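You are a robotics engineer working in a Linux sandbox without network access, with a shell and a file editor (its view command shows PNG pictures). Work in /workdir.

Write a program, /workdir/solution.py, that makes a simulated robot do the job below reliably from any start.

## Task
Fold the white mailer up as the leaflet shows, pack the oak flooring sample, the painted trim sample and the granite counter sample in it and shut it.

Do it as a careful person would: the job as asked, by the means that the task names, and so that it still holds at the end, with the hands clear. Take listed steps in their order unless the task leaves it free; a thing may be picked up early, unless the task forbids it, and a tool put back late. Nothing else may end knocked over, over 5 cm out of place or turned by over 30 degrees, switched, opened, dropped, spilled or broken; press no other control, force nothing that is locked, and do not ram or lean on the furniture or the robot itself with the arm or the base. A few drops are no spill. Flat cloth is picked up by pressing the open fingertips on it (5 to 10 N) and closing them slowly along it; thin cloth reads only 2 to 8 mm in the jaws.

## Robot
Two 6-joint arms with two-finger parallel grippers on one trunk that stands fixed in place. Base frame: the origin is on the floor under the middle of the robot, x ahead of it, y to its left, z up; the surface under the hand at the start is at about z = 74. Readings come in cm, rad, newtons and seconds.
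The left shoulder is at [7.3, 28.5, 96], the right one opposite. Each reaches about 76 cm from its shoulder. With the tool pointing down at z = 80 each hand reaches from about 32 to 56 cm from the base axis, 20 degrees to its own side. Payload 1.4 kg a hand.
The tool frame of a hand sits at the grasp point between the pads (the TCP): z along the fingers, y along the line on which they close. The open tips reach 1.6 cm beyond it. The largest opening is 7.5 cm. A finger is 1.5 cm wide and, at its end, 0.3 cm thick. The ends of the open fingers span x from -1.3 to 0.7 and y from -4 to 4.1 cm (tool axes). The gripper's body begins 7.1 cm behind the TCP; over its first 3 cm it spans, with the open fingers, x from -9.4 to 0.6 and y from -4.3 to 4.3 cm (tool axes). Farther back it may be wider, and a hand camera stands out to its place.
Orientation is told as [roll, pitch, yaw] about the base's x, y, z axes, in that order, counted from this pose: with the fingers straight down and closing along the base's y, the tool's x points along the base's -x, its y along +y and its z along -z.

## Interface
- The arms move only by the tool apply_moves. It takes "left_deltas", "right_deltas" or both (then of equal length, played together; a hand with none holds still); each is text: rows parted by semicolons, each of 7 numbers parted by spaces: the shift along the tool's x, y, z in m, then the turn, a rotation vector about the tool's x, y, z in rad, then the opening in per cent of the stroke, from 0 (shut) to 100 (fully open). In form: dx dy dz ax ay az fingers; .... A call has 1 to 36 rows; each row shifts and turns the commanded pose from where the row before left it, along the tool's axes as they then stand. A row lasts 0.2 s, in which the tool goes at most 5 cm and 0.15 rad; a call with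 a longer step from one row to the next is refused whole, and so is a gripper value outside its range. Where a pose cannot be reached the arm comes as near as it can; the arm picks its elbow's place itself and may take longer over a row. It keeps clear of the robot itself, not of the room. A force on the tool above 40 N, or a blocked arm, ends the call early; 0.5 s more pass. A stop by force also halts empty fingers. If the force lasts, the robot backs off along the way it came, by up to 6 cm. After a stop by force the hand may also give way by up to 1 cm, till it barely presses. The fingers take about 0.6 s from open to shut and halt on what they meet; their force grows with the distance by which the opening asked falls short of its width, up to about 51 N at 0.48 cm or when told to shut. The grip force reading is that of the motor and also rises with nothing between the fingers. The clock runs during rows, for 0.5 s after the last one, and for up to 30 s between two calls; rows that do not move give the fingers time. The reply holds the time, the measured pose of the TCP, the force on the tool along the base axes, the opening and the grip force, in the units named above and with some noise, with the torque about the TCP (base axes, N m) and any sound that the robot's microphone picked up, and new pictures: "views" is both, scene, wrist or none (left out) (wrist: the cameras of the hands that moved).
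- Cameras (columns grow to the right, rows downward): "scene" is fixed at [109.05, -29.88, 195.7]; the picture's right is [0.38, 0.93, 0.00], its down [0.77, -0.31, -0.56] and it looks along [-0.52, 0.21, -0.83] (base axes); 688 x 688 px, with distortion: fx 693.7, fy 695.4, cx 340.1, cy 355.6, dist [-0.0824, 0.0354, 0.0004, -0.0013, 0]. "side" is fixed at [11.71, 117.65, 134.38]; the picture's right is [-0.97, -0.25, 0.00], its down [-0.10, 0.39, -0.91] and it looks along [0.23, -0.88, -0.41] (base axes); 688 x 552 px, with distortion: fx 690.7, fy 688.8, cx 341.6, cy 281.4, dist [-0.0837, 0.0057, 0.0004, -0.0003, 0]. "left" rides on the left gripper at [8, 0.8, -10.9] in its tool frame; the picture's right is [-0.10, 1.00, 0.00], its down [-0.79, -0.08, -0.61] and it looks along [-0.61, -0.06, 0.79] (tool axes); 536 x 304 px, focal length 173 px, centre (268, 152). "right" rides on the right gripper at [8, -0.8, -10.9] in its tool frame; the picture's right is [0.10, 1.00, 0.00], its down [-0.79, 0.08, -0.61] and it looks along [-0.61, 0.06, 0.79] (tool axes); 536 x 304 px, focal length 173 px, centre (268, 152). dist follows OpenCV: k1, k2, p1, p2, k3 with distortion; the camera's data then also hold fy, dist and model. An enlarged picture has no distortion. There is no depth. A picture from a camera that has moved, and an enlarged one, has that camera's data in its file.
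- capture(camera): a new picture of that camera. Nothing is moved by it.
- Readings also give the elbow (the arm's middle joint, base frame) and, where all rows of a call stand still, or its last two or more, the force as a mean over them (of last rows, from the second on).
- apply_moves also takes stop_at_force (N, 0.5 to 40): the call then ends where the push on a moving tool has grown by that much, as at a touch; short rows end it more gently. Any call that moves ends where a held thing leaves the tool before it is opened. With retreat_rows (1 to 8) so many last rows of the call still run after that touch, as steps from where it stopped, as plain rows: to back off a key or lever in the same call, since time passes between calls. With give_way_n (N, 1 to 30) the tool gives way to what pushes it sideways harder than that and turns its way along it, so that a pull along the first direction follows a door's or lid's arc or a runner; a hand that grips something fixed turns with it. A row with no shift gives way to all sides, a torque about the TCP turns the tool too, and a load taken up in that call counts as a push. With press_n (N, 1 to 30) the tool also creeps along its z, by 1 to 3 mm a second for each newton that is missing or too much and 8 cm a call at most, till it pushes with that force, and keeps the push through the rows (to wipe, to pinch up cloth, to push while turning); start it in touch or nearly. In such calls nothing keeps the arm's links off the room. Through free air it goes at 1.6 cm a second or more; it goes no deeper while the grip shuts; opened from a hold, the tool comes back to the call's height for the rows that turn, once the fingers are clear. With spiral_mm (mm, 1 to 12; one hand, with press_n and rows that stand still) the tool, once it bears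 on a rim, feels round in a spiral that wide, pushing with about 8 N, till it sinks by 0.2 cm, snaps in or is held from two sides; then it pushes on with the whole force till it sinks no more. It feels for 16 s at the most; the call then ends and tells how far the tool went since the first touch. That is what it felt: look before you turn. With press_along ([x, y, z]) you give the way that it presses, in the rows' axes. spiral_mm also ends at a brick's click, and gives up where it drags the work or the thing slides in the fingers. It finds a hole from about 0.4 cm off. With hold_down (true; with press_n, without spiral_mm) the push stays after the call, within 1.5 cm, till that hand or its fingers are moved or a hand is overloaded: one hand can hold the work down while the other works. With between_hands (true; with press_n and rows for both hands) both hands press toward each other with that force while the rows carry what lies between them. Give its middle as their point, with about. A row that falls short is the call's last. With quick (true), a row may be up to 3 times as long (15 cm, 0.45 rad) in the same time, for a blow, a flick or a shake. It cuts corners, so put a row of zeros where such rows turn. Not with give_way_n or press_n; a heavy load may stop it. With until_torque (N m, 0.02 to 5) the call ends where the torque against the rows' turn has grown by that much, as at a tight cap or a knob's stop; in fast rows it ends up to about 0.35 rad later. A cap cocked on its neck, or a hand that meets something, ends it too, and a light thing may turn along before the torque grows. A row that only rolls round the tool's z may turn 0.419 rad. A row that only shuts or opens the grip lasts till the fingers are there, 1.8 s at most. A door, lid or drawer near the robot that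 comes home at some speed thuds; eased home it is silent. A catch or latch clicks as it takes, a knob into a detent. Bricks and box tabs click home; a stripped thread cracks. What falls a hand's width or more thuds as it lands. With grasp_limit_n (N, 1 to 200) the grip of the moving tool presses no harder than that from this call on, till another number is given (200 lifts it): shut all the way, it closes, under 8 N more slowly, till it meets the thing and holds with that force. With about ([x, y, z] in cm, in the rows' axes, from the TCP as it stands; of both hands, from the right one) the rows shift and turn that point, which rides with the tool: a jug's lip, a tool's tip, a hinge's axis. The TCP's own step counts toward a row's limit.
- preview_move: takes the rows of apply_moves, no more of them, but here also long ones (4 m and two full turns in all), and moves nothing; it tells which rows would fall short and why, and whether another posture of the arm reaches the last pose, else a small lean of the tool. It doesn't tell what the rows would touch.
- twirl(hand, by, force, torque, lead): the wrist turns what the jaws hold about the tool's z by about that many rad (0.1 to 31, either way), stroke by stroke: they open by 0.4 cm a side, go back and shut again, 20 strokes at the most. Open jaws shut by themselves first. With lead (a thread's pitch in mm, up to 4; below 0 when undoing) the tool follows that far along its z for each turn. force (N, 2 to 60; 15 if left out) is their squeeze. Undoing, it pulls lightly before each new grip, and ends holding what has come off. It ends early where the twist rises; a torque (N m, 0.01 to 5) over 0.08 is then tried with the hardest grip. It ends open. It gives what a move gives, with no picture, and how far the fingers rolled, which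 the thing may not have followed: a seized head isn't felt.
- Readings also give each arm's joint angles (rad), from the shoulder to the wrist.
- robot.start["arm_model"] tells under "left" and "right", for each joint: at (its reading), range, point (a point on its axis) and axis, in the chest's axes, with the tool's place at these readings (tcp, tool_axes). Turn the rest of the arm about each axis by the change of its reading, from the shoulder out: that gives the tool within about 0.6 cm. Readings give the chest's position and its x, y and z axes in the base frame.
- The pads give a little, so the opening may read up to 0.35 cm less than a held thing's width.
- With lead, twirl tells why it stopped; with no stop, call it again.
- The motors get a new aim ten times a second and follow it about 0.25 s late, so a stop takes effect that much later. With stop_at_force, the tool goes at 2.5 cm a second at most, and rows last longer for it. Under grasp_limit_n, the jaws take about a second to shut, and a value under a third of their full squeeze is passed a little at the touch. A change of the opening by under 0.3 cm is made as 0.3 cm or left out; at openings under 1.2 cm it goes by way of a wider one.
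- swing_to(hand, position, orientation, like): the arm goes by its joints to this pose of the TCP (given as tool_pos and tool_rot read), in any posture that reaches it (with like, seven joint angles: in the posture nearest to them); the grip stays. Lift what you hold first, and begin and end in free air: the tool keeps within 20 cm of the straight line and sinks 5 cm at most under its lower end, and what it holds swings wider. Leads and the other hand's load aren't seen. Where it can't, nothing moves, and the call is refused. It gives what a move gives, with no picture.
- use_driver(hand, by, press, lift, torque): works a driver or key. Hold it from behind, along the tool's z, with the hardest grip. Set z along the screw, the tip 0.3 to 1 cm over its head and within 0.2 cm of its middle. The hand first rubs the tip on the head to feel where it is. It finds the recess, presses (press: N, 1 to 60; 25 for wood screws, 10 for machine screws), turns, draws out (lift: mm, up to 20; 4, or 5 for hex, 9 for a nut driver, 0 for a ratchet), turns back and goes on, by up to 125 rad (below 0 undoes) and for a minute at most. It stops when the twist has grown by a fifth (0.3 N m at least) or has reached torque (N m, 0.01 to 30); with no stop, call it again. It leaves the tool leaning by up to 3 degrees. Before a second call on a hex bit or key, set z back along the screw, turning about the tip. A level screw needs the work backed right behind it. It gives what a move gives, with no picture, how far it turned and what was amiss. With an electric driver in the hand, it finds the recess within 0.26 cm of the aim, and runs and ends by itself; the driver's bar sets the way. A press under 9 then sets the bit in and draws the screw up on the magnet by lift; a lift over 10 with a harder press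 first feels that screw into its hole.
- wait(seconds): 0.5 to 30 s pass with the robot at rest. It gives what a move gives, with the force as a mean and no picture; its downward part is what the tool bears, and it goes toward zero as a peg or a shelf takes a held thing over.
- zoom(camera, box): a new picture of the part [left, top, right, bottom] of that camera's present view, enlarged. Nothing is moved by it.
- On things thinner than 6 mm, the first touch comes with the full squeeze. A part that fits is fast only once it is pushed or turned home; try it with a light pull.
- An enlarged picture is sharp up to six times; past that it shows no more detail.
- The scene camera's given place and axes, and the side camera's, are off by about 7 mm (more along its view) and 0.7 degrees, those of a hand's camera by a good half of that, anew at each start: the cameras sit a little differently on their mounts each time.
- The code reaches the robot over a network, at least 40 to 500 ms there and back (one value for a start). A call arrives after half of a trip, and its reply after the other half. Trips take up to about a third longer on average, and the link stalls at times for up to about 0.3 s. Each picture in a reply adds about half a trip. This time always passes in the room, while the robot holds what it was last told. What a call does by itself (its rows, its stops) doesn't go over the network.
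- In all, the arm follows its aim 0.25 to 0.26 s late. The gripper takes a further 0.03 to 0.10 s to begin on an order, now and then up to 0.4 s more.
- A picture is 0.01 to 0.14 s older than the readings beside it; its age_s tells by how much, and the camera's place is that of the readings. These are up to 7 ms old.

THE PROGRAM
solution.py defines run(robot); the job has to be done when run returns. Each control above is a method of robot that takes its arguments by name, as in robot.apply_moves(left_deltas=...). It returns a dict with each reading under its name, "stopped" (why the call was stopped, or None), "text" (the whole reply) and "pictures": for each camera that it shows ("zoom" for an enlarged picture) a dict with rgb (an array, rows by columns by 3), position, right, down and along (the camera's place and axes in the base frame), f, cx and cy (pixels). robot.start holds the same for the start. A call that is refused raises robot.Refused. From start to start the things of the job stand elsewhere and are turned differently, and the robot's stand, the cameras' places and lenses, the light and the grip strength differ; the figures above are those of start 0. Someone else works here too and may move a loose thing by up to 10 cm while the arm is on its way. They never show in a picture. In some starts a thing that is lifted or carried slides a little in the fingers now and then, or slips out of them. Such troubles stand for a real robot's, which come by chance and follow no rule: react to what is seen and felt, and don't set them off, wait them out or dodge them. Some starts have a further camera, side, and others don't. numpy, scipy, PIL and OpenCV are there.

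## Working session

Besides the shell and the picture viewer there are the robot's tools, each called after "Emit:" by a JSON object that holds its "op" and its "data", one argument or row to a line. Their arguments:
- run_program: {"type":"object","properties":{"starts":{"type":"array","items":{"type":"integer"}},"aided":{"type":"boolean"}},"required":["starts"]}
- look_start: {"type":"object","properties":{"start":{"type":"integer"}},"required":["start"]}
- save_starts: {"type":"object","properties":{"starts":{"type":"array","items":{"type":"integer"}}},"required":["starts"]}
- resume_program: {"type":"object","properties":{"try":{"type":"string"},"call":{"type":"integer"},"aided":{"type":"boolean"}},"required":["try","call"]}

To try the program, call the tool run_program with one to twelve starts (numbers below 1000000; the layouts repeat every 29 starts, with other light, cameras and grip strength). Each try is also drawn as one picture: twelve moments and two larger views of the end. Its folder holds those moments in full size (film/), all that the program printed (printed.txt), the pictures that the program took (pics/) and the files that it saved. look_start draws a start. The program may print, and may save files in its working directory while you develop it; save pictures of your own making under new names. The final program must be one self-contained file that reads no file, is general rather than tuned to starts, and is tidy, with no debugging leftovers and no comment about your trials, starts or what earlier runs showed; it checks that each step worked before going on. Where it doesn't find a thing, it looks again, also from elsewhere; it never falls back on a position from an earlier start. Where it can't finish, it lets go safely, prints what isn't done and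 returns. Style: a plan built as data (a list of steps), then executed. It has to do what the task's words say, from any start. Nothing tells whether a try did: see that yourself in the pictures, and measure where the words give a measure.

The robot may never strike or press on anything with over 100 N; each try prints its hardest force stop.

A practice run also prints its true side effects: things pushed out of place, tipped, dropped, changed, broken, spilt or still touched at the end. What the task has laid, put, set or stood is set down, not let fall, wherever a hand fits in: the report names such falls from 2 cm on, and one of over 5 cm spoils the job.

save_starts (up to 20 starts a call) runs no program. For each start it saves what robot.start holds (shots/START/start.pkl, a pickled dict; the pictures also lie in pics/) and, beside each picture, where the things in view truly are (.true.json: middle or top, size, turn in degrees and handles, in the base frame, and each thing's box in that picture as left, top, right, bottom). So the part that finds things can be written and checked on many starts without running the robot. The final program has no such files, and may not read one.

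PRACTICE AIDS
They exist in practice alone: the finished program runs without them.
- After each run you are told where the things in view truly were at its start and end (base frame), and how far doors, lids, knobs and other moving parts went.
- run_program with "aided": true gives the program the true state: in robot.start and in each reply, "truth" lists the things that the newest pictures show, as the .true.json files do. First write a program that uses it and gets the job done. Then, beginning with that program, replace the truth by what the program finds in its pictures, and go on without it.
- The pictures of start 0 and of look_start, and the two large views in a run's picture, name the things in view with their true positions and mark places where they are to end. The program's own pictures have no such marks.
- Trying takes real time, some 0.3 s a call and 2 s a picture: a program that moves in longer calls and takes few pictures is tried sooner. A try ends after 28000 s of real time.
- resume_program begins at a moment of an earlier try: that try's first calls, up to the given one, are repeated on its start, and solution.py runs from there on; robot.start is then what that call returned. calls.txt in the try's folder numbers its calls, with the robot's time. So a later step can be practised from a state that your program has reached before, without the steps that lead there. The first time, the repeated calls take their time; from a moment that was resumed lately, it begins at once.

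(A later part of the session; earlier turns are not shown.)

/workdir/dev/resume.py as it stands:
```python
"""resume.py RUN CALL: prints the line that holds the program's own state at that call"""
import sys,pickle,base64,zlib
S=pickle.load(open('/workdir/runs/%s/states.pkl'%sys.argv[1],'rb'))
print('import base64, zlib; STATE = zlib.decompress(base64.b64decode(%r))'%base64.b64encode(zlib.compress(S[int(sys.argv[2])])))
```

View /workdir/pics/m.png

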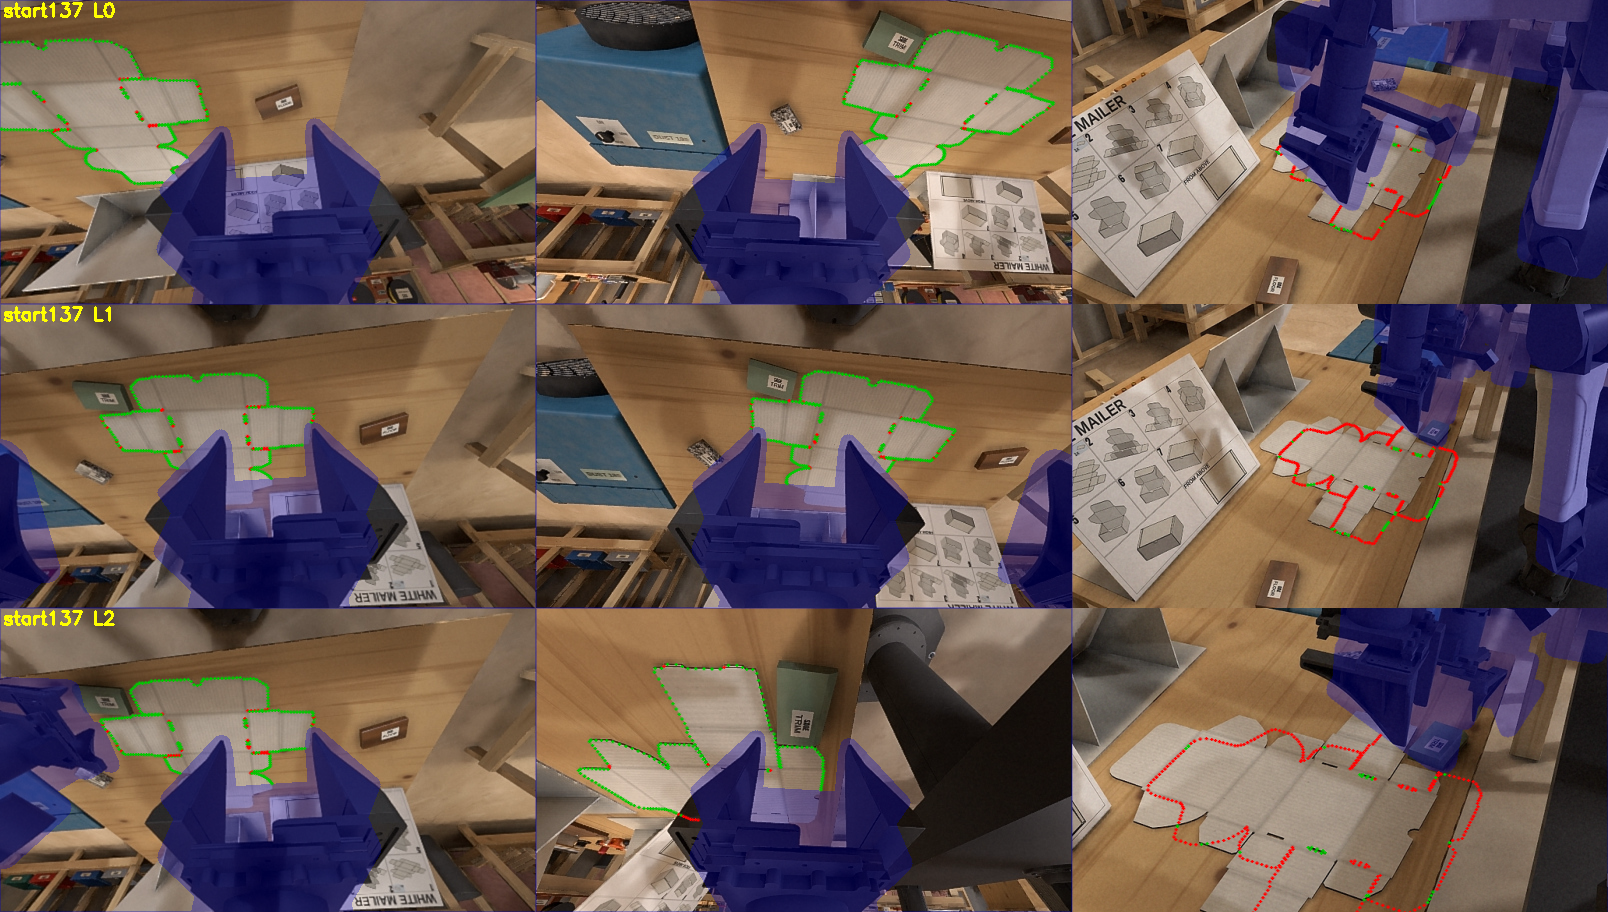

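```bash
cd /workdir/dev; ls; wc -l src/*; cat build.sh
```

```text
A.txt
B.txt
C.txt
a.py
b.py
base.py
blank.py
build.sh
bw.py
c.py
calib.py
calls.py
cl.py
coll.py
coll2.py
coll3.py
coll4.py
coll5.py
coll6.py
d1.py
dr.py
e.py
edges.py
exp
fithand.py
fitk.py
fm.py
fs.py
fs2.py
fs3.py
fs4.py
fs5.py
ft.py
full.py
hk.py
hp.py
hs.py
ir.py
kin.py
l14.py
lay.py
ld.py
lg.sh
lv.py
mont.py
nd.py
oh.py
pk.py
pre.py
r1.py
rectall.py
rectbase.py
rest.py
resume.py
rf.py
rf2.py
rho.py
sag.py
sag2.py
seat.py
seat2.py
seat3.py
sim.py
src
st
static.py
t.py
t87.py
t88.py
td.py
tk.py
told.py
top.py
v.py
vlib.py
w.py
wp.py
wr.py
  138 src/10_model.py
  204 src/20_arm.py
  229 src/25_view.py
  272 src/30_eyes.py
  211 src/40_hands.py
  269 src/45_samples.py
  507 src/50_steps.py
   47 src/60_plan.py
 1877 total
#!/bin/bash
# usage: build.sh final | build.sh ['python lines appended to the dev build']
cd /workdir/dev
if [ "$1" = final ]; then cat src/*.py > ../solution.py; else (cat src/*.py exp/head.py; [ -n "$RES" ] && python3 resume.py ${RES/:/ }; echo "$1") > ../solution.py; fi
python3 -m py_compile ../solution.py && wc -l ../solution.py
045 (87,89,91,100-108): 8/12; fails 87 pack fell short, 91 roll fell short, 108 no click, 106 layout19
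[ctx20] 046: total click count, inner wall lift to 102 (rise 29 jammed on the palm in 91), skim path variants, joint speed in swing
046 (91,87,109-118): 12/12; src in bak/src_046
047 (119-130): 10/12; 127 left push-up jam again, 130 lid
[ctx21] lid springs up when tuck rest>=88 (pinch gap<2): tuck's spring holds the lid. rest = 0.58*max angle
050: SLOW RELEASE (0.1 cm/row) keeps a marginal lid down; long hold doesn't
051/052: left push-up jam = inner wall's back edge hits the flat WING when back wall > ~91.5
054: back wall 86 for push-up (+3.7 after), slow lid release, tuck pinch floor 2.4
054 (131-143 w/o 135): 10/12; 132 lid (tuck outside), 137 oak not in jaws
```

```bash
cd /workdir/dev; cat src/30_eyes.py
```

```text
# ---------------------------------------------------------------- finding things on the table

Sample = namedtuple("Sample", "length width colour least_match")
THICKNESS = 1.6
SAMPLES = {"oak flooring sample": Sample(10, 5.4, "oak", 0.4), "painted trim sample": Sample(9, 5.4, "sage", 0.46),
           "granite counter sample": Sample(7.6, 5, "grey", 0.5)}
COLOURS = {"wood": ((0, 0, 0), (0.11, 0.03, 0.5)), "grey": ((0.42, 0, 0), (0.14, 0.045, 0.6)),
           "oak": ((-0.08, -0.07, -0.6), (0.25, 0.025, 0.32)), "sage": ((0.47, 0.12, 0), (0.14, 0.05, 0.5))}


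def likeness(colours, kind):
    mean, spread = COLOURS[kind]
    return np.exp(-np.sum(((colours - mean) / spread) ** 2, 2) / 2)


def sample_outline(name):
    return vec((1, 1), (-1, 1), (-1, -1), (1, -1)) * SAMPLES[name][:2] / 2


def footprint(outlines, margin=0.0, origin=GRID[0, 0, :2], shape=GRID.shape[:2]):
    """The table's cells that the outlines, grown by the margin, cover."""
    cells = np.zeros(shape, np.uint8)
    for outline in outlines:
        cv2.fillPoly(cells, [np.int32(np.round((outline[:, 1::-1] - origin[::-1]) / CELL * 16))], 1, shift=4)
    return cv2.distanceTransform(1 - cells, cv2.DIST_L2, 5) * CELL <= margin


def matches(evidence, outlines):
    """For each cell: how well a patch of these outlines round it, with a clear rim, agrees with the evidence (-1 to 1)."""
    half = int(min(45, np.abs(np.vstack(outlines)).max()) / CELL) + 6
    body, grown = (footprint(outlines, margin, vec(-half, -half) * CELL, (2 * half + 1,) * 2) for margin in (0, 2))
    rim = grown & ~body
    return cv2.filter2D(np.float32(evidence), -1, np.float32(body / body.sum() - rim / rim.sum()) / 2, borderType=cv2.BORDER_CONSTANT)


def best_place(scores, turns, near, radius):
    """The place and score of the peak in the maps, one for each turn, within a radius of a point."""
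    scores = np.array(scores) * (np.linalg.norm(GRID[..., :2] - near[:2], axis=2) < radius)
    top = np.unravel_index(scores.argmax(), scores.shape)
    close = np.argwhere(scores >= scores[top] - 0.025)
    close = close[np.abs(close[:, 1:] - top[1:]).max(1) < 4]
    turn = turns[top[0]] + wrapped(turns[close[:, 0]] - turns[top[0]], 180).mean()
    return vec(*GRID[close[:, 1], close[:, 2], :2].mean(0), turn), scores[top]


def shadow(state, camera):
    """The panels' outlines as a camera sees them against the table, from the mailer's place."""
    outlines = [panel.outline @ turn.T + shift for panel, turn, shift in zip(PANELS.values(), *panel_frames(state[PLACE], state[ANGLES]))]
    return [(camera + (points - camera) * (camera[2] - TABLE) / np.maximum(2, camera[2] - points[:, 2:]))[:, :2] - state[:2]
            for points in outlines]


def camera_axes(picture):
    return Rotation.from_matrix(np.column_stack([picture[axis] for axis in ("right", "down", "along")])).as_matrix()


def mount_error(picture, position, axes, gap):
    """How far a hand's camera sits off its given place in the tool's axes, by the open fingertips; None if they don't show."""
    centre, equations = vec(picture["cx"], picture["cy"]), []
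    for finger in SIDES:
        tip = (vec(0.55, finger * (gap / 2 + 0.17), 1.6) - position) @ axes
        left, top = np.round(tip[:2] / tip[2] * picture["f"] + centre).astype(int) - 14
        patch = cv2.resize(np.float32(picture["rgb"][top:top + 29, left:left + 29, 0]), None, fx=4, fy=4, interpolation=cv2.INTER_CUBIC)
        dark, light = np.percentile(patch, (4, 70))
        blobs = cv2.connectedComponents(np.uint8(patch < (dark + light) / 2))[1]
        rows, columns = np.nonzero(blobs == np.bincount(blobs[-1], blobs[-1] > 0).argmax())
        if light < 2 * dark or rows.min() == 0:
            return None
        u, v = (vec(columns[rows < rows.min() + 6].mean(), rows.min() + 4) / 4 - 0.375 + (left, top) - centre) / picture["f"]
        equations += [(1, 0, -u, tip[0] - u * tip[2]), (0, 1, -v, tip[1] - v * tip[2])]
    error, misfit = np.linalg.lstsq(np.array(equations)[:, :3], np.array(equations)[:, 3], rcond=None)[:2]
    return axes @ error if misfit[0] < 0.02 else None


Fit = namedtuple("Fit", "merit share state covariance doubts")
Fit.__doc__ = "A fit's merit, the share of the cut edges that it meets, its result and the creases whose panels it misses."


class Eyes:
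    """Keeps track of the mailer, the samples, the free table and the errors of the arms' readings."""

    JOINT_ERROR = vec(0.5, 0.5, 0.6, 1.2, 1.1, 1.6)
    DRIFT = np.r_[1.2, 1.2, 4, np.full(len(CREASES), 2), np.tile(0.4 * JOINT_ERROR, 2), np.full(6, 0.02)]

    def __init__(self, rig):
        self.rig, self.views, self.tables, self.samples = rig, [], [], {}
        self.state = np.r_[38, np.zeros(STATE_SIZE - 1)]
        self.covariance = np.diag(np.r_[self.DRIFT[PLACE], np.ones(len(CREASES)), np.tile(self.JOINT_ERROR, 2), [0.7] * 5, 1.5] ** 2)
        self.scene = rig.robot.start["pictures"]["scene"]
        self.mounts, self.mount_errors = {}, {side: [] for side in SIDES}
        for side, arm in rig.arms.items():
            picture, (position, turn) = rig.robot.start["pictures"][arm.name], arm.reading
            self.mounts[side] = (picture["position"] - position) @ turn, turn.T @ camera_axes(picture)
            self.hand_view(side, picture)

    @property
    def place(self):
        return self.state[PLACE].copy()

    def angle(self, crease, side=None):
        return self.state[ENTRY[sided(side, crease)]]

    def rolled(self, side):
        return sum(self.angle(crease, side) for crease in ("outer wall", "wall top", "inner wall")) > 200

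    def inner_rise(self, side):
        """How steeply an inner wall's edge stands off the flat side's last crease."""
        turn, shift = (frames[PARTS.index(sided(side, "inner wall"))] for frames in panel_frames(np.zeros(3), self.state[ANGLES]))
        _, y, z = turn @ vec(0, side * 23.8, 0) + shift
        return np.degrees(np.arctan2(z - TABLE, side * y - 16.9))

    def rims(self):
        """Points along all the mailer's edges."""
        turns, shifts = panel_frames(self.place, self.state[ANGLES])
        return apply(turns[MARK_PANEL], MARK_POINT) + shifts[MARK_PANEL]

    def hand_view(self, side, picture):
        arm, (position, axes), errors = self.rig.arms[side], self.mounts[side], self.mount_errors[side]
        error = mount_error(picture, position, axes, arm.gap) if arm.gap > 7 else None
        errors += [] if error is None else [error]
        shift = camera_axes(picture) @ axes.T @ np.median(errors or [np.zeros(3)], 0)
        return View(picture, picture["position"] + shift, camera_axes(picture), ERRORS[side], screws(*arm.chain(arm.joints)[2:]))

    def scene_view(self, middle, radius):
        """The fixed camera's view of a ball."""
        scene, axes = self.scene, camera_axes(self.scene)
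        local = (middle - scene["position"]) @ axes
        box = np.r_[local[:2] - radius, local[:2] + radius] / local[2] * scene["f"] + (scene["cx"], scene["cy"]) * 2
        box = np.clip(box, (0, 0, 60, 60), np.tile(scene["rgb"].shape[1::-1], 2) - (60, 60, 0, 0))
        picture = self.rig.robot.zoom(camera="scene", box=[int(edge) for edge in box])["pictures"]["zoom"]
        errors = np.vstack([screws(np.tile(scene["position"], (3, 1)), axes.T), np.hstack([np.zeros((3, 3)), axes.T])])
        return View(picture, scene["position"], axes, ERRORS["scene"], errors)

    def shoot(self, middle, radius):
        self.views = [self.hand_view(side, self.rig.robot.capture(camera=NAME[side])["pictures"][NAME[side]]) for side in SIDES]
        self.views.append(self.scene_view(middle, radius))
        self.hide_arms()

    def hide_arms(self):
        for side, arm in self.rig.arms.items():
            hand, rest = arm_solids(arm, arm.joints + np.radians(self.state[ERRORS[side]]))
            for view in self.views:
                if view.part == ERRORS[side]:
                    view.hide(hand, self.state, 0.3)
                else:
                    view.hide(hand + rest, self.state, 0.8)

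    def outside(self):
        """The marks that no rolled side has swallowed."""
        return ~np.isin(MARK_PANEL, [PARTS.index(sided(side, name)) for side in SIDES if self.rolled(side)
                                     for name in ("floor", "front ear", "back ear", "inner wall")])

    def fit(self, mean, covariance, singly=False):
        """Fits the steady panels to the views, all at once or singly, then tries the loose creases' angles, then fits all."""
        def steady(creases):
            return self.outside() & ~MOVED_BY[:, [ENTRY[crease] for crease in creases]].any(1)[MARK_PANEL]

        spreads = np.sqrt(np.diag(covariance))
        loose = [crease for crease in CREASES if spreads[ENTRY[crease]] > 12 and "top" not in crease]
        state, narrowed = mean, covariance
        for views in [[view] for view in self.views[::-1]] if singly else [self.views]:
            state, narrowed = refine(views, state, state, narrowed, steady(loose), len(DICE))
        state = refine(self.views, state, mean, covariance, steady(loose))[0]
        for number, crease in enumerate(loose):
            chosen = steady(loose[number + 1:]) & MOVED_BY[MARK_PANEL, ENTRY[crease]]
            state = scan(self.views, state, crease, spreads[ENTRY[crease]], chosen)
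        for _ in range(3):
            state, narrowed = refine(self.views, state, mean, covariance, self.outside())
        marks, met = support(self.views, state, self.outside())
        cut = ~MARK_CREASE[marks]
        seen, missed = (np.bincount(MARK_PANEL[marks], weights, len(PARTS)) for weights in (cut, cut & (met < 0.2)))
        return Fit(merit(met), 1 - (missed.sum() + 10) / (seen.sum() + 10), state, narrowed, (missed > 0.5 * seen + 4)[1:])

    def search(self, radius, turns):
        """The mailer's place by its white patch on the table, in the views from well above it."""
        turns, scores = np.arange(-turns, turns + 1, 5), 0
        height = self.rims()[:, 2].max() - TABLE
        for view in self.views:
            if view.position[2] - TABLE > min(45, 15 + 2 * height):
                colours, weights = view.table(self.state, CARD)
                evidence = (likeness(colours, "grey") - likeness(colours, "wood")) * (weights > 0.5)
                scores += np.array([matches(evidence, shadow(self.state + turn * np.eye(STATE_SIZE)[2], view.position)) for turn in turns])
        return best_place(scores, self.place[2] + turns, self.place, radius)[0]

    def expect(self, crease, angle, spread):
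        """Notes that a crease has been worked: about where it should stand, give or take the spread."""
        entry = ENTRY[crease]
        self.covariance[entry] = self.covariance[:, entry] = 0
        self.state[entry], self.covariance[entry, entry] = angle, spread ** 2

    def expect_at(self, place):
        """Notes where the mailer should have got to; the further it has gone, the less sure that is."""
        self.covariance[PLACE, PLACE] += np.diag(((place - self.place) / 4) ** 2)
        self.state[PLACE] = place

    def update(self, radius, turns):
        """Fits the mailer to the views, near its last place or else anywhere within the radius; tells whether it shows."""
        def best(*fits):
            return max(fits, key=lambda fit: fit.merit)

        def at(place):
            return np.r_[place, self.state[PLACE.stop:]]

        covariance = self.covariance + np.diag(self.DRIFT ** 2)
        fit = best(self.fit(self.state, covariance), self.fit(self.state, covariance, True))
        if fit.share < 0.75:
            places = [self.search(radius, turns), fit.state[PLACE], *(self.place + vec((3, 0, 0), (-3, 0, 0), (0, 3, 0), (0, -3, 0)))]
            fit = best(fit, *(self.fit(at(place), covariance, True) for place in places))
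        if fit.doubts.any():
            covariance[ANGLES, ANGLES] += np.diag(fit.doubts * 22 ** 2)
            again = self.fit(at(fit.state[PLACE]), covariance)
            fit = best(fit, again._replace(merit=again.merit - 3))
        return self.accept(fit)

    def accept(self, fit):
        if fit.share > 0.55:
            self.state, self.covariance = fit.state, fit.covariance
            for side, arm in self.rig.arms.items():
                arm.offset = np.radians(self.state[ERRORS[side]])
        return fit.share > 0.55

    def look(self, sample=None, around=13):
        """Looks at the mailer, and at the table round a sample as well."""
        middle, radius = vec(*placed((5, 0), self.place), TABLE + 5), 30
        if sample:
            beyond = vec(*self.samples[sample][:2], TABLE) - middle
            more = max(0, np.linalg.norm(beyond) + around + 1 - radius) / 2
            middle, radius = middle + more * unit(beyond), radius + more
        self.shoot(middle, radius)
        return self.update(15, 30)

    def survey(self):
        """Looks over the whole table, and keeps the views for finding things on it."""
        self.shoot(vec(45, 0, TABLE), 65)
        seen = self.update(100, 180)
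        self.tables += [(view, self.state.copy()) for view in self.views]
        return seen

    def outline(self, name):
        return placed(sample_outline(name), self.samples[name])

    def find(self, name, tables, near, radius):
        """Notes a sample's place on the table beside the mailer, if the views show it within the radius."""
        total = weight = 0
        for view, state in tables:
            colours, weights = view.table(state, 0.65 * THICKNESS)
            own, wood = likeness(colours, SAMPLES[name].colour), likeness(colours, "wood")
            taken = footprint([outline + state[:2] for outline in shadow(state, view.position)]) & (likeness(colours, "grey") > own / 2)
            for other in self.samples.keys() - {name}:
                taken |= footprint([self.outline(other)], 1) & (likeness(colours, SAMPLES[other].colour) > own / 2)
            total, weight = total + weights ** 2 * np.where(taken, -1, (own - wood) / (own + wood + 0.1)), weight + weights ** 2
        turns = np.arange(0, 180, 5)
        scores = [matches(total / (weight + 0.2), [placed(sample_outline(name), (0, 0, turn))]) for turn in turns]
        place, score = best_place(scores, turns, near, radius)
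        if score < SAMPLES[name].least_match:
            return False
        last = self.samples.get(name, place)[2]
        self.samples[name] = vec(*place[:2], last + wrapped(place[2] - last, 180))
        return True

    def find_again(self, name, radius):
        return self.find(name, [(view, self.state) for view in self.views], self.samples[name], radius)

    def free_table(self):
        """The cells where some view shows bare wood, the mailer or a sample."""
        free = footprint([placed(panel.outline, self.place) for panel in PANELS.values()] + list(map(self.outline, self.samples)), 2)
        for view, state in self.tables:
            colours, weights = view.table(state, 0)
            free |= (likeness(colours, "wood") > 0.4) & (weights > 0.7)
        return cv2.medianBlur(np.uint8(free), 7) > 0
```

```bash
cd /workdir/dev; cat src/25_view.py; cat lv.py
```

```text
# ---------------------------------------------------------------- fitting the blank to pictures

# A state holds the mailer's place, its creases' angles, the errors of each arm's joint readings (degrees)
# and those of the fixed camera's axes (degrees) and place.
PLACE, ANGLES = slice(0, 3), slice(3, 19)
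ERRORS = {LEFT: slice(19, 25), RIGHT: slice(25, 31), "scene": slice(31, 37)}
ENTRY = {name: ANGLES.start + number for number, name in enumerate(CREASES)}
STATE_SIZE = 37


def blank_labels():
    """A map of the flat blank, 20 cells to the cm, that holds each panel's number (255 beside it)."""
    labels = np.full((1200, 1200), 255, np.uint8)
    for number, panel in enumerate(PANELS.values()):
        cv2.fillPoly(labels, [np.int32(np.round(panel.outline[:, :2] * 20 + 600))], number)
    return labels


def label_at(points):
    cells = np.clip(np.round(points[..., :2] * 20 + 600), 0, 1199).astype(int)
    return LABELS[cells[..., 1], cells[..., 0]]


def lineage(name):
    return [] if name is None else [name] + lineage(PANELS[name].parent)


def rim_marks():
    """Points along the panels' rims: place, outward direction, panel and whether they lie on its crease."""
    marks = []
    rims = [(number, panel.outline, 1) for number, panel in enumerate(PANELS.values())] + [(0, slot, -1) for slot in SLOTS]
    for number, outline, sense in rims:
        sense *= np.sign(cv2.contourArea(np.float32(outline[:, :2]), True))
        for start, end in zip(outline, np.roll(outline, -1, 0)):
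            out, count = sense * cross(unit(end - start), Z), max(1, round(np.linalg.norm(end - start) / 0.7))
            for point in start + np.outer((np.arange(count) + 0.5) / count, end - start):
                beside = label_at(point + 0.12 * out)
                if beside in (255, number) or PARTS[beside] == PANELS[PARTS[number]].parent:
                    marks.append((point, out, number, beside < number))
    return [np.array(column) for column in zip(*marks)]


LABELS = blank_labels()
MARK_POINT, MARK_OUT, MARK_PANEL, MARK_CREASE = rim_marks()
MOVED_BY = np.array([[True] * 3 + [crease in lineage(name) for crease in CREASES] for name in PARTS])
HINGES, HINGE_AXES = (np.array([getattr(panel, part) for panel in PANELS.values()]) for part in ("hinge", "axis"))


def apply(turns, vectors):
    return np.einsum("nij,nj->ni", turns, vectors)


def screws(points, axes):
    """The spin and the shift of the origin for one degree about each axis through its point."""
    return np.radians(np.hstack([axes, np.cross(points, axes)]))


def corners(*spans):
    return np.array(np.meshgrid(*spans)).reshape(3, -1).T


def arm_solids(arm, joints):
    """Clouds of points whose hulls cover an arm: those that its own camera sees, and the others."""
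    position, turn, points, axes = arm.chain(joints)
    finger = np.vstack([corners((-0.6, 0.55), (0, 0.3), 1.6), corners((-9.4, 0.6), (0, 2.1), -4.5)]) + arm.gap / 2 * Y
    hand = [finger, finger * (1, -1, 1), corners((-9.4, 0.6), (-4.3, 4.3), (-7.8, -4.5)), corners((-9.4, -1.5), (-3, 3), (-20, -7.8))]
    load = [corners((-5.5, 5.5), (-2.8, 2.8), (-2.5, 5))] * arm.loaded
    mast = [corners((-2, 9), (-0.9, 0.9), (-12.7, -11.7)), corners((7.3, 10.2), (-2, 2), (-13.2, -10.3))]
    joints = [*points[:5], points[4] - 4.5 * axes[4]]
    links = [np.vstack([end + corners(*[(-3.2, 3.2)] * 3) for end in ends]) for ends in zip(joints, joints[1:])]
    return [position + part @ turn.T for part in hand + load], [position + part @ turn.T for part in mast] + links


CELL = 0.5
GRID = np.dstack([*np.meshgrid(np.arange(0, 100, CELL), np.arange(-75, 75, CELL), indexing="ij"), np.full((200, 300), TABLE)])
Sight = namedtuple("Sight", "marks pixels depths normals steps slopes")
Sight.__doc__ = "The marks in view: their pixels and depths, the edges' normals, the pixels in a step and the steps per unit of the state."


class View:
    """An undistorted picture and its camera, whose place is corrected by one part of the state."""

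    def __init__(self, picture, position, axes, part, errors):
        self.rgb, self.f, self.centre = picture["rgb"], picture["f"], vec(picture["cx"], picture["cy"])
        self.position, self.axes, self.part, self.errors = position, axes, part, errors
        red, green, blue = cv2.split(np.log(cv2.GaussianBlur(np.float32(self.rgb), (0, 0), 0.7) + 12))
        self.features = np.dstack([blue - red, blue])
        self.colours = np.dstack([blue - red, green - 0.6 * red - 0.4 * blue, green])
        self.open_depth = np.pad(np.full(np.subtract(self.rgb.shape[:2], 2), 400, np.float32), 1)

    def camera(self, state):
        spin, shift = np.split(state[self.part] @ self.errors, 2)
        return self.position + cross(spin, self.position) + shift, rotation(spin) @ self.axes

    def project(self, points, state):
        """The points' pixels and depths."""
        position, axes = self.camera(state)
        local = (points - position) @ axes
        return local[..., :2] / np.maximum(local[..., 2:], 0.5) * self.f + self.centre, local[..., 2]

    def hide(self, solids, state, margin):
        """Leaves out what lies behind the solids."""
        for solid in solids:
            pixels, depths = self.project(solid, state)
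            if depths.max() > 1:
                hull, covered = cv2.convexHull(np.int32(pixels)), np.zeros(self.open_depth.shape, np.uint8)
                cv2.fillConvexPoly(covered, hull, 1)
                cv2.polylines(covered, [hull], True, 1, int(min(40, 5 + 2 * margin * self.f / np.abs(depths).mean())))
                np.minimum(self.open_depth, depths.min() - 1.5, out=self.open_depth, where=covered > 0)

    def sample(self, image, pixels, blend=cv2.INTER_LINEAR):
        """The image's values at a table of pixels; zero beside it."""
        if not pixels.size:
            return np.zeros(pixels.shape[:2] + image.shape[2:])
        return cv2.remap(image, np.float32(pixels), None, blend)

    def shows(self, pixels, depths):
        return (depths > 2) & (depths < self.sample(self.open_depth, pixels, cv2.INTER_NEAREST))

    def table(self, state, height):
        """The table's cells at a height: their blueness, greenness and brightness beside the wood's, and their weights."""
        pixels, depths = self.project(GRID + height * Z, state)
        colours, shown = self.sample(self.colours, pixels), self.shows(pixels, depths)
        near = colours[shown & (np.abs(seen_from(state[PLACE], GRID) - (11, 0)) < (23, 55)).all(2)]
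        if len(near) < 500:
            return colours, np.zeros(shown.shape)
        near = near[near[:, 2] > np.median(near[:, 2]) - 0.5]
        warmest = np.sort(near[:, 0])[min(len(near) // 4, 500)]
        wood = np.median(near[near[:, 0] < warmest + 0.17], 0)
        distances = np.linalg.norm(GRID - self.position, axis=2)
        return colours - wood, shown * np.minimum(8, self.f / distances * (self.position[2] - TABLE) / distances)

    def sight(self, state, chosen):
        """Works out where the chosen marks should show, on the card's face toward the camera."""
        turns, shifts = panel_frames(state[PLACE], state[ANGLES])
        position, axes = self.camera(state)
        bends = np.r_[0, state[ANGLES]][MARK_PANEL] * MARK_CREASE
        marks = np.flatnonzero(chosen & (~MARK_CREASE | (np.abs(bends) > 25)))
        panels, eyes = MARK_PANEL[marks], np.einsum("nji,nj->ni", turns, position - shifts)
        face = np.sign(eyes[panels, 2:] - CARD / 2) * CARD / 2
        flat = MARK_POINT[marks] + face * (Z - MARK_OUT[marks] * np.clip(bends[marks, None] / 90, -1, 1))
        points, outs = apply(turns[panels], flat) + shifts[panels], apply(turns[panels], MARK_OUT[marks])
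        pixels, depths = self.project(points, state)

        local = np.einsum("nji,nmj->nmi", turns, points - shifts[:, None])
        drop = eyes[:, None, 2] - local[..., 2]
        share = (eyes[:, None, 2] - CARD / 2) / np.where(drop == 0, 1e-9, drop)
        pierced = label_at(eyes[:, None] + share[..., None] * (local - eyes[:, None])) == np.arange(len(PARTS))[:, None]
        covered = (pierced & (share > 0) & ((1 - share) * depths > 0.4)).any(0)

        across = np.cross(points - position, np.cross(turns[panels, :, 2], outs))
        across *= np.sign(np.sum(across * outs, 1, keepdims=True))
        length = np.linalg.norm(across @ axes[:, :2], axis=1, keepdims=True) + 1e-9
        steps = np.maximum(1, 0.09 * self.f / np.maximum(depths, 1))
        pull = across / length * (self.f / np.maximum(depths, 1) / steps)[:, None]
        wrench = np.hstack([np.cross(points, pull), pull])
        motions = screws(apply(turns, HINGES) + shifts, apply(turns, HINGE_AXES))
        slopes = np.zeros((len(marks), STATE_SIZE))
        slopes[:, :ANGLES.stop] = np.hstack([pull[:, :2], wrench @ motions.T]) * MOVED_BY[panels]
        slopes[:, self.part] = -wrench @ self.errors.T
        shown = ~covered & (length[:, 0] > 0.25 * depths) & self.shows(pixels[None], depths)[0]
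        return Sight(*(part[shown] for part in (marks, pixels, depths, across @ axes[:, :2] / length, steps, slopes)))

    def edges(self, sight, span):
        """How much each step along the marks' normals, out to the span, looks like the card's rim (0 to 1)."""
        normals = (sight.normals * sight.steps[:, None])[:, None]
        line = sight.pixels[:, None] + np.arange(-span - 1, span + 2)[:, None] * normals
        one, two = (self.sample(self.features, line + way * normals[..., ::-1] * (1, -1)) for way in (1.5, -1.5))
        drop, skew = (one + two)[:, :-2] / 2 - (one + two)[:, 2:] / 2, np.abs(one - two)[:, 1:-1]
        rise = np.where(MARK_CREASE[sight.marks, None, None], (0.7, 1), (0, 0.5))
        strength = np.maximum(0, np.maximum(drop, -rise * drop) - 0.8 * skew) @ (1.5, 1)
        clear = self.shows(line, sight.depths[:, None])
        return np.tanh(strength / 0.4) * (clear[:, :-2] & clear[:, 2:])


def peaks(edges):
    """The steps of each row's strongest edges, and their strengths."""
    before, here, after = edges[:, :-2], edges[:, 1:-1], edges[:, 2:]
    strengths = here * ((here > before) & (here >= after))
    steps = np.arange(here.shape[1]) - here.shape[1] // 2 + (after - before) / np.maximum(1e-3, 4 * here - 2 * (before + after))
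    best = np.argsort(-strengths, axis=1)[:, :5]
    return np.take_along_axis(steps, best, 1), np.take_along_axis(strengths, best, 1)


CLUTTER, TRUST = 0.12, 0.3
DICE = np.random.default_rng(0).normal(size=(40, STATE_SIZE)) * np.linspace(0, 1.6, 40)[:, None]


def refine(views, state, mean, covariance, chosen, tries=1):
    """Moves the state to where the marks best meet the pictures' edges; gives it with its new covariance.

    With several tries, starts scattered like the covariance are each drawn to edges ever nearer, and the best one wins.
    """
    sights = [view.sight(state, chosen) for view in views]
    found = [peaks(view.edges(sight, 36 if tries > 1 else 10)) for view, sight in zip(views, sights)]
    slopes, steps, strengths = (np.vstack(part) for part in ([sight.slopes for sight in sights], *zip(*found)))
    prior, spread = np.linalg.inv(covariance), np.sum(slopes @ covariance * slopes, 1)
    shifts = DICE[:tries] @ np.linalg.cholesky(covariance).T
    for haze in (0.2, 0.1, 0.04, 0.015, 0.005, 0, 0) if tries > 1 else (0.01, 0, 0):
        blur = 1.2 + np.minimum(haze * spread, 60)
        misses = steps - (shifts @ slopes.T)[..., None]
        fits = strengths * np.exp(-misses ** 2 / (2 * blur[:, None]))
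        weights = TRUST * fits / ((CLUTTER + fits.sum(2)) * blur)[..., None]
        information = prior + (slopes.T * weights.sum(2)[:, None]) @ slopes
        wanted = np.sum(weights * steps, 2) @ slopes + prior @ (mean - state)
        shifts = np.linalg.solve(information, wanted[..., None])[..., 0]
    strays = state + shifts - mean
    best = np.argmax(TRUST * np.log(CLUTTER + fits.sum(2)).sum(1) - np.sum(strays @ prior * strays, 1) / 2)
    return state + shifts[best], np.linalg.inv(information[best])


def support(views, state, chosen):
    """The chosen marks in view, and how well each is met by an edge (0 to 1)."""
    sights = [view.sight(state, chosen) for view in views]
    return (np.concatenate([sight.marks for sight in sights]),
            np.concatenate([(view.edges(sight, 2) * (0.5, 0.9, 1, 0.9, 0.5)).max(1) for view, sight in zip(views, sights)]))


def merit(met):
    return TRUST * np.log((CLUTTER + met) / 0.3).sum()


def scan(views, state, crease, spread, chosen):
    """The state with one crease at the angle that the pictures bear out best; a wall's top shares the inner wall's bend."""
    way = np.mean([np.eye(STATE_SIZE)[ENTRY[name]] for name in (crease, crease.replace("inner wall", "wall top"))], 0)
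    return state + way * max(np.arange(-3.2 * spread, 3.2 * spread, 3.5),
                             key=lambda change: merit(support(views, state + change * way, chosen)[1]) - (change / spread) ** 2 / 2)


"""lv.py RUN L# [L#...] : draws recorded looks"""
from vlib import *
def load(run): return pickle.load(open('/workdir/runs/%s/rec.pkl'%run,'rb'))
class Stub:
    def __init__(s,**k): s.__dict__.update(k)
def eyes_of(L):
    E=Eyes.__new__(Eyes); E.state,E.covariance=L['prior'][0].copy(),L['prior'][1].copy(); arms={}
    for s,(q,g) in L['arms'].items(): a=Arm.__new__(Arm); a.side,a.base,a.joints,a.gap=s,vec(6,30*s,96),q,g; a.key=Key(0,0,0 if 4.8<g<5.5 else g,0,0); arms[s]=a
    E.rig=Stub(arms=arms); E.views=[View(dict(rgb=cv2.imdecode(j,1),f=f,cx=c[0],cy=c[1]),p,ax,part,err) for j,f,c,p,ax,part,err in L['views']]; E.hide_arms(); return E
def truth_at(rec,n):
    A={}; P=None
    for _,_,r in rec[:n+1]:
        for t in r.get('truth') or []:
            m=t['name']
            if m=='white mailer': P=vec(*t['centre'][:2],wrapped(t['yaw']+90))
            elif 'now' in t and m.startswith('white mailer'): A[m[13:].replace('lid wing','wing').replace('tuck flap','tuck')]=t['now']
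    return P,vec(*[A.get(c,0) for c in CREASES])
if __name__=='__main__':
    ims=[]; run=None
    for a in sys.argv[1:]:
        if '_' in a: run=a; rec,looks=load(run); continue
        L=looks[int(a)]; ims+=draw(eyes_of(L).views,L['state'],run[4:]+' L'+a)
    sheet(ims)
```

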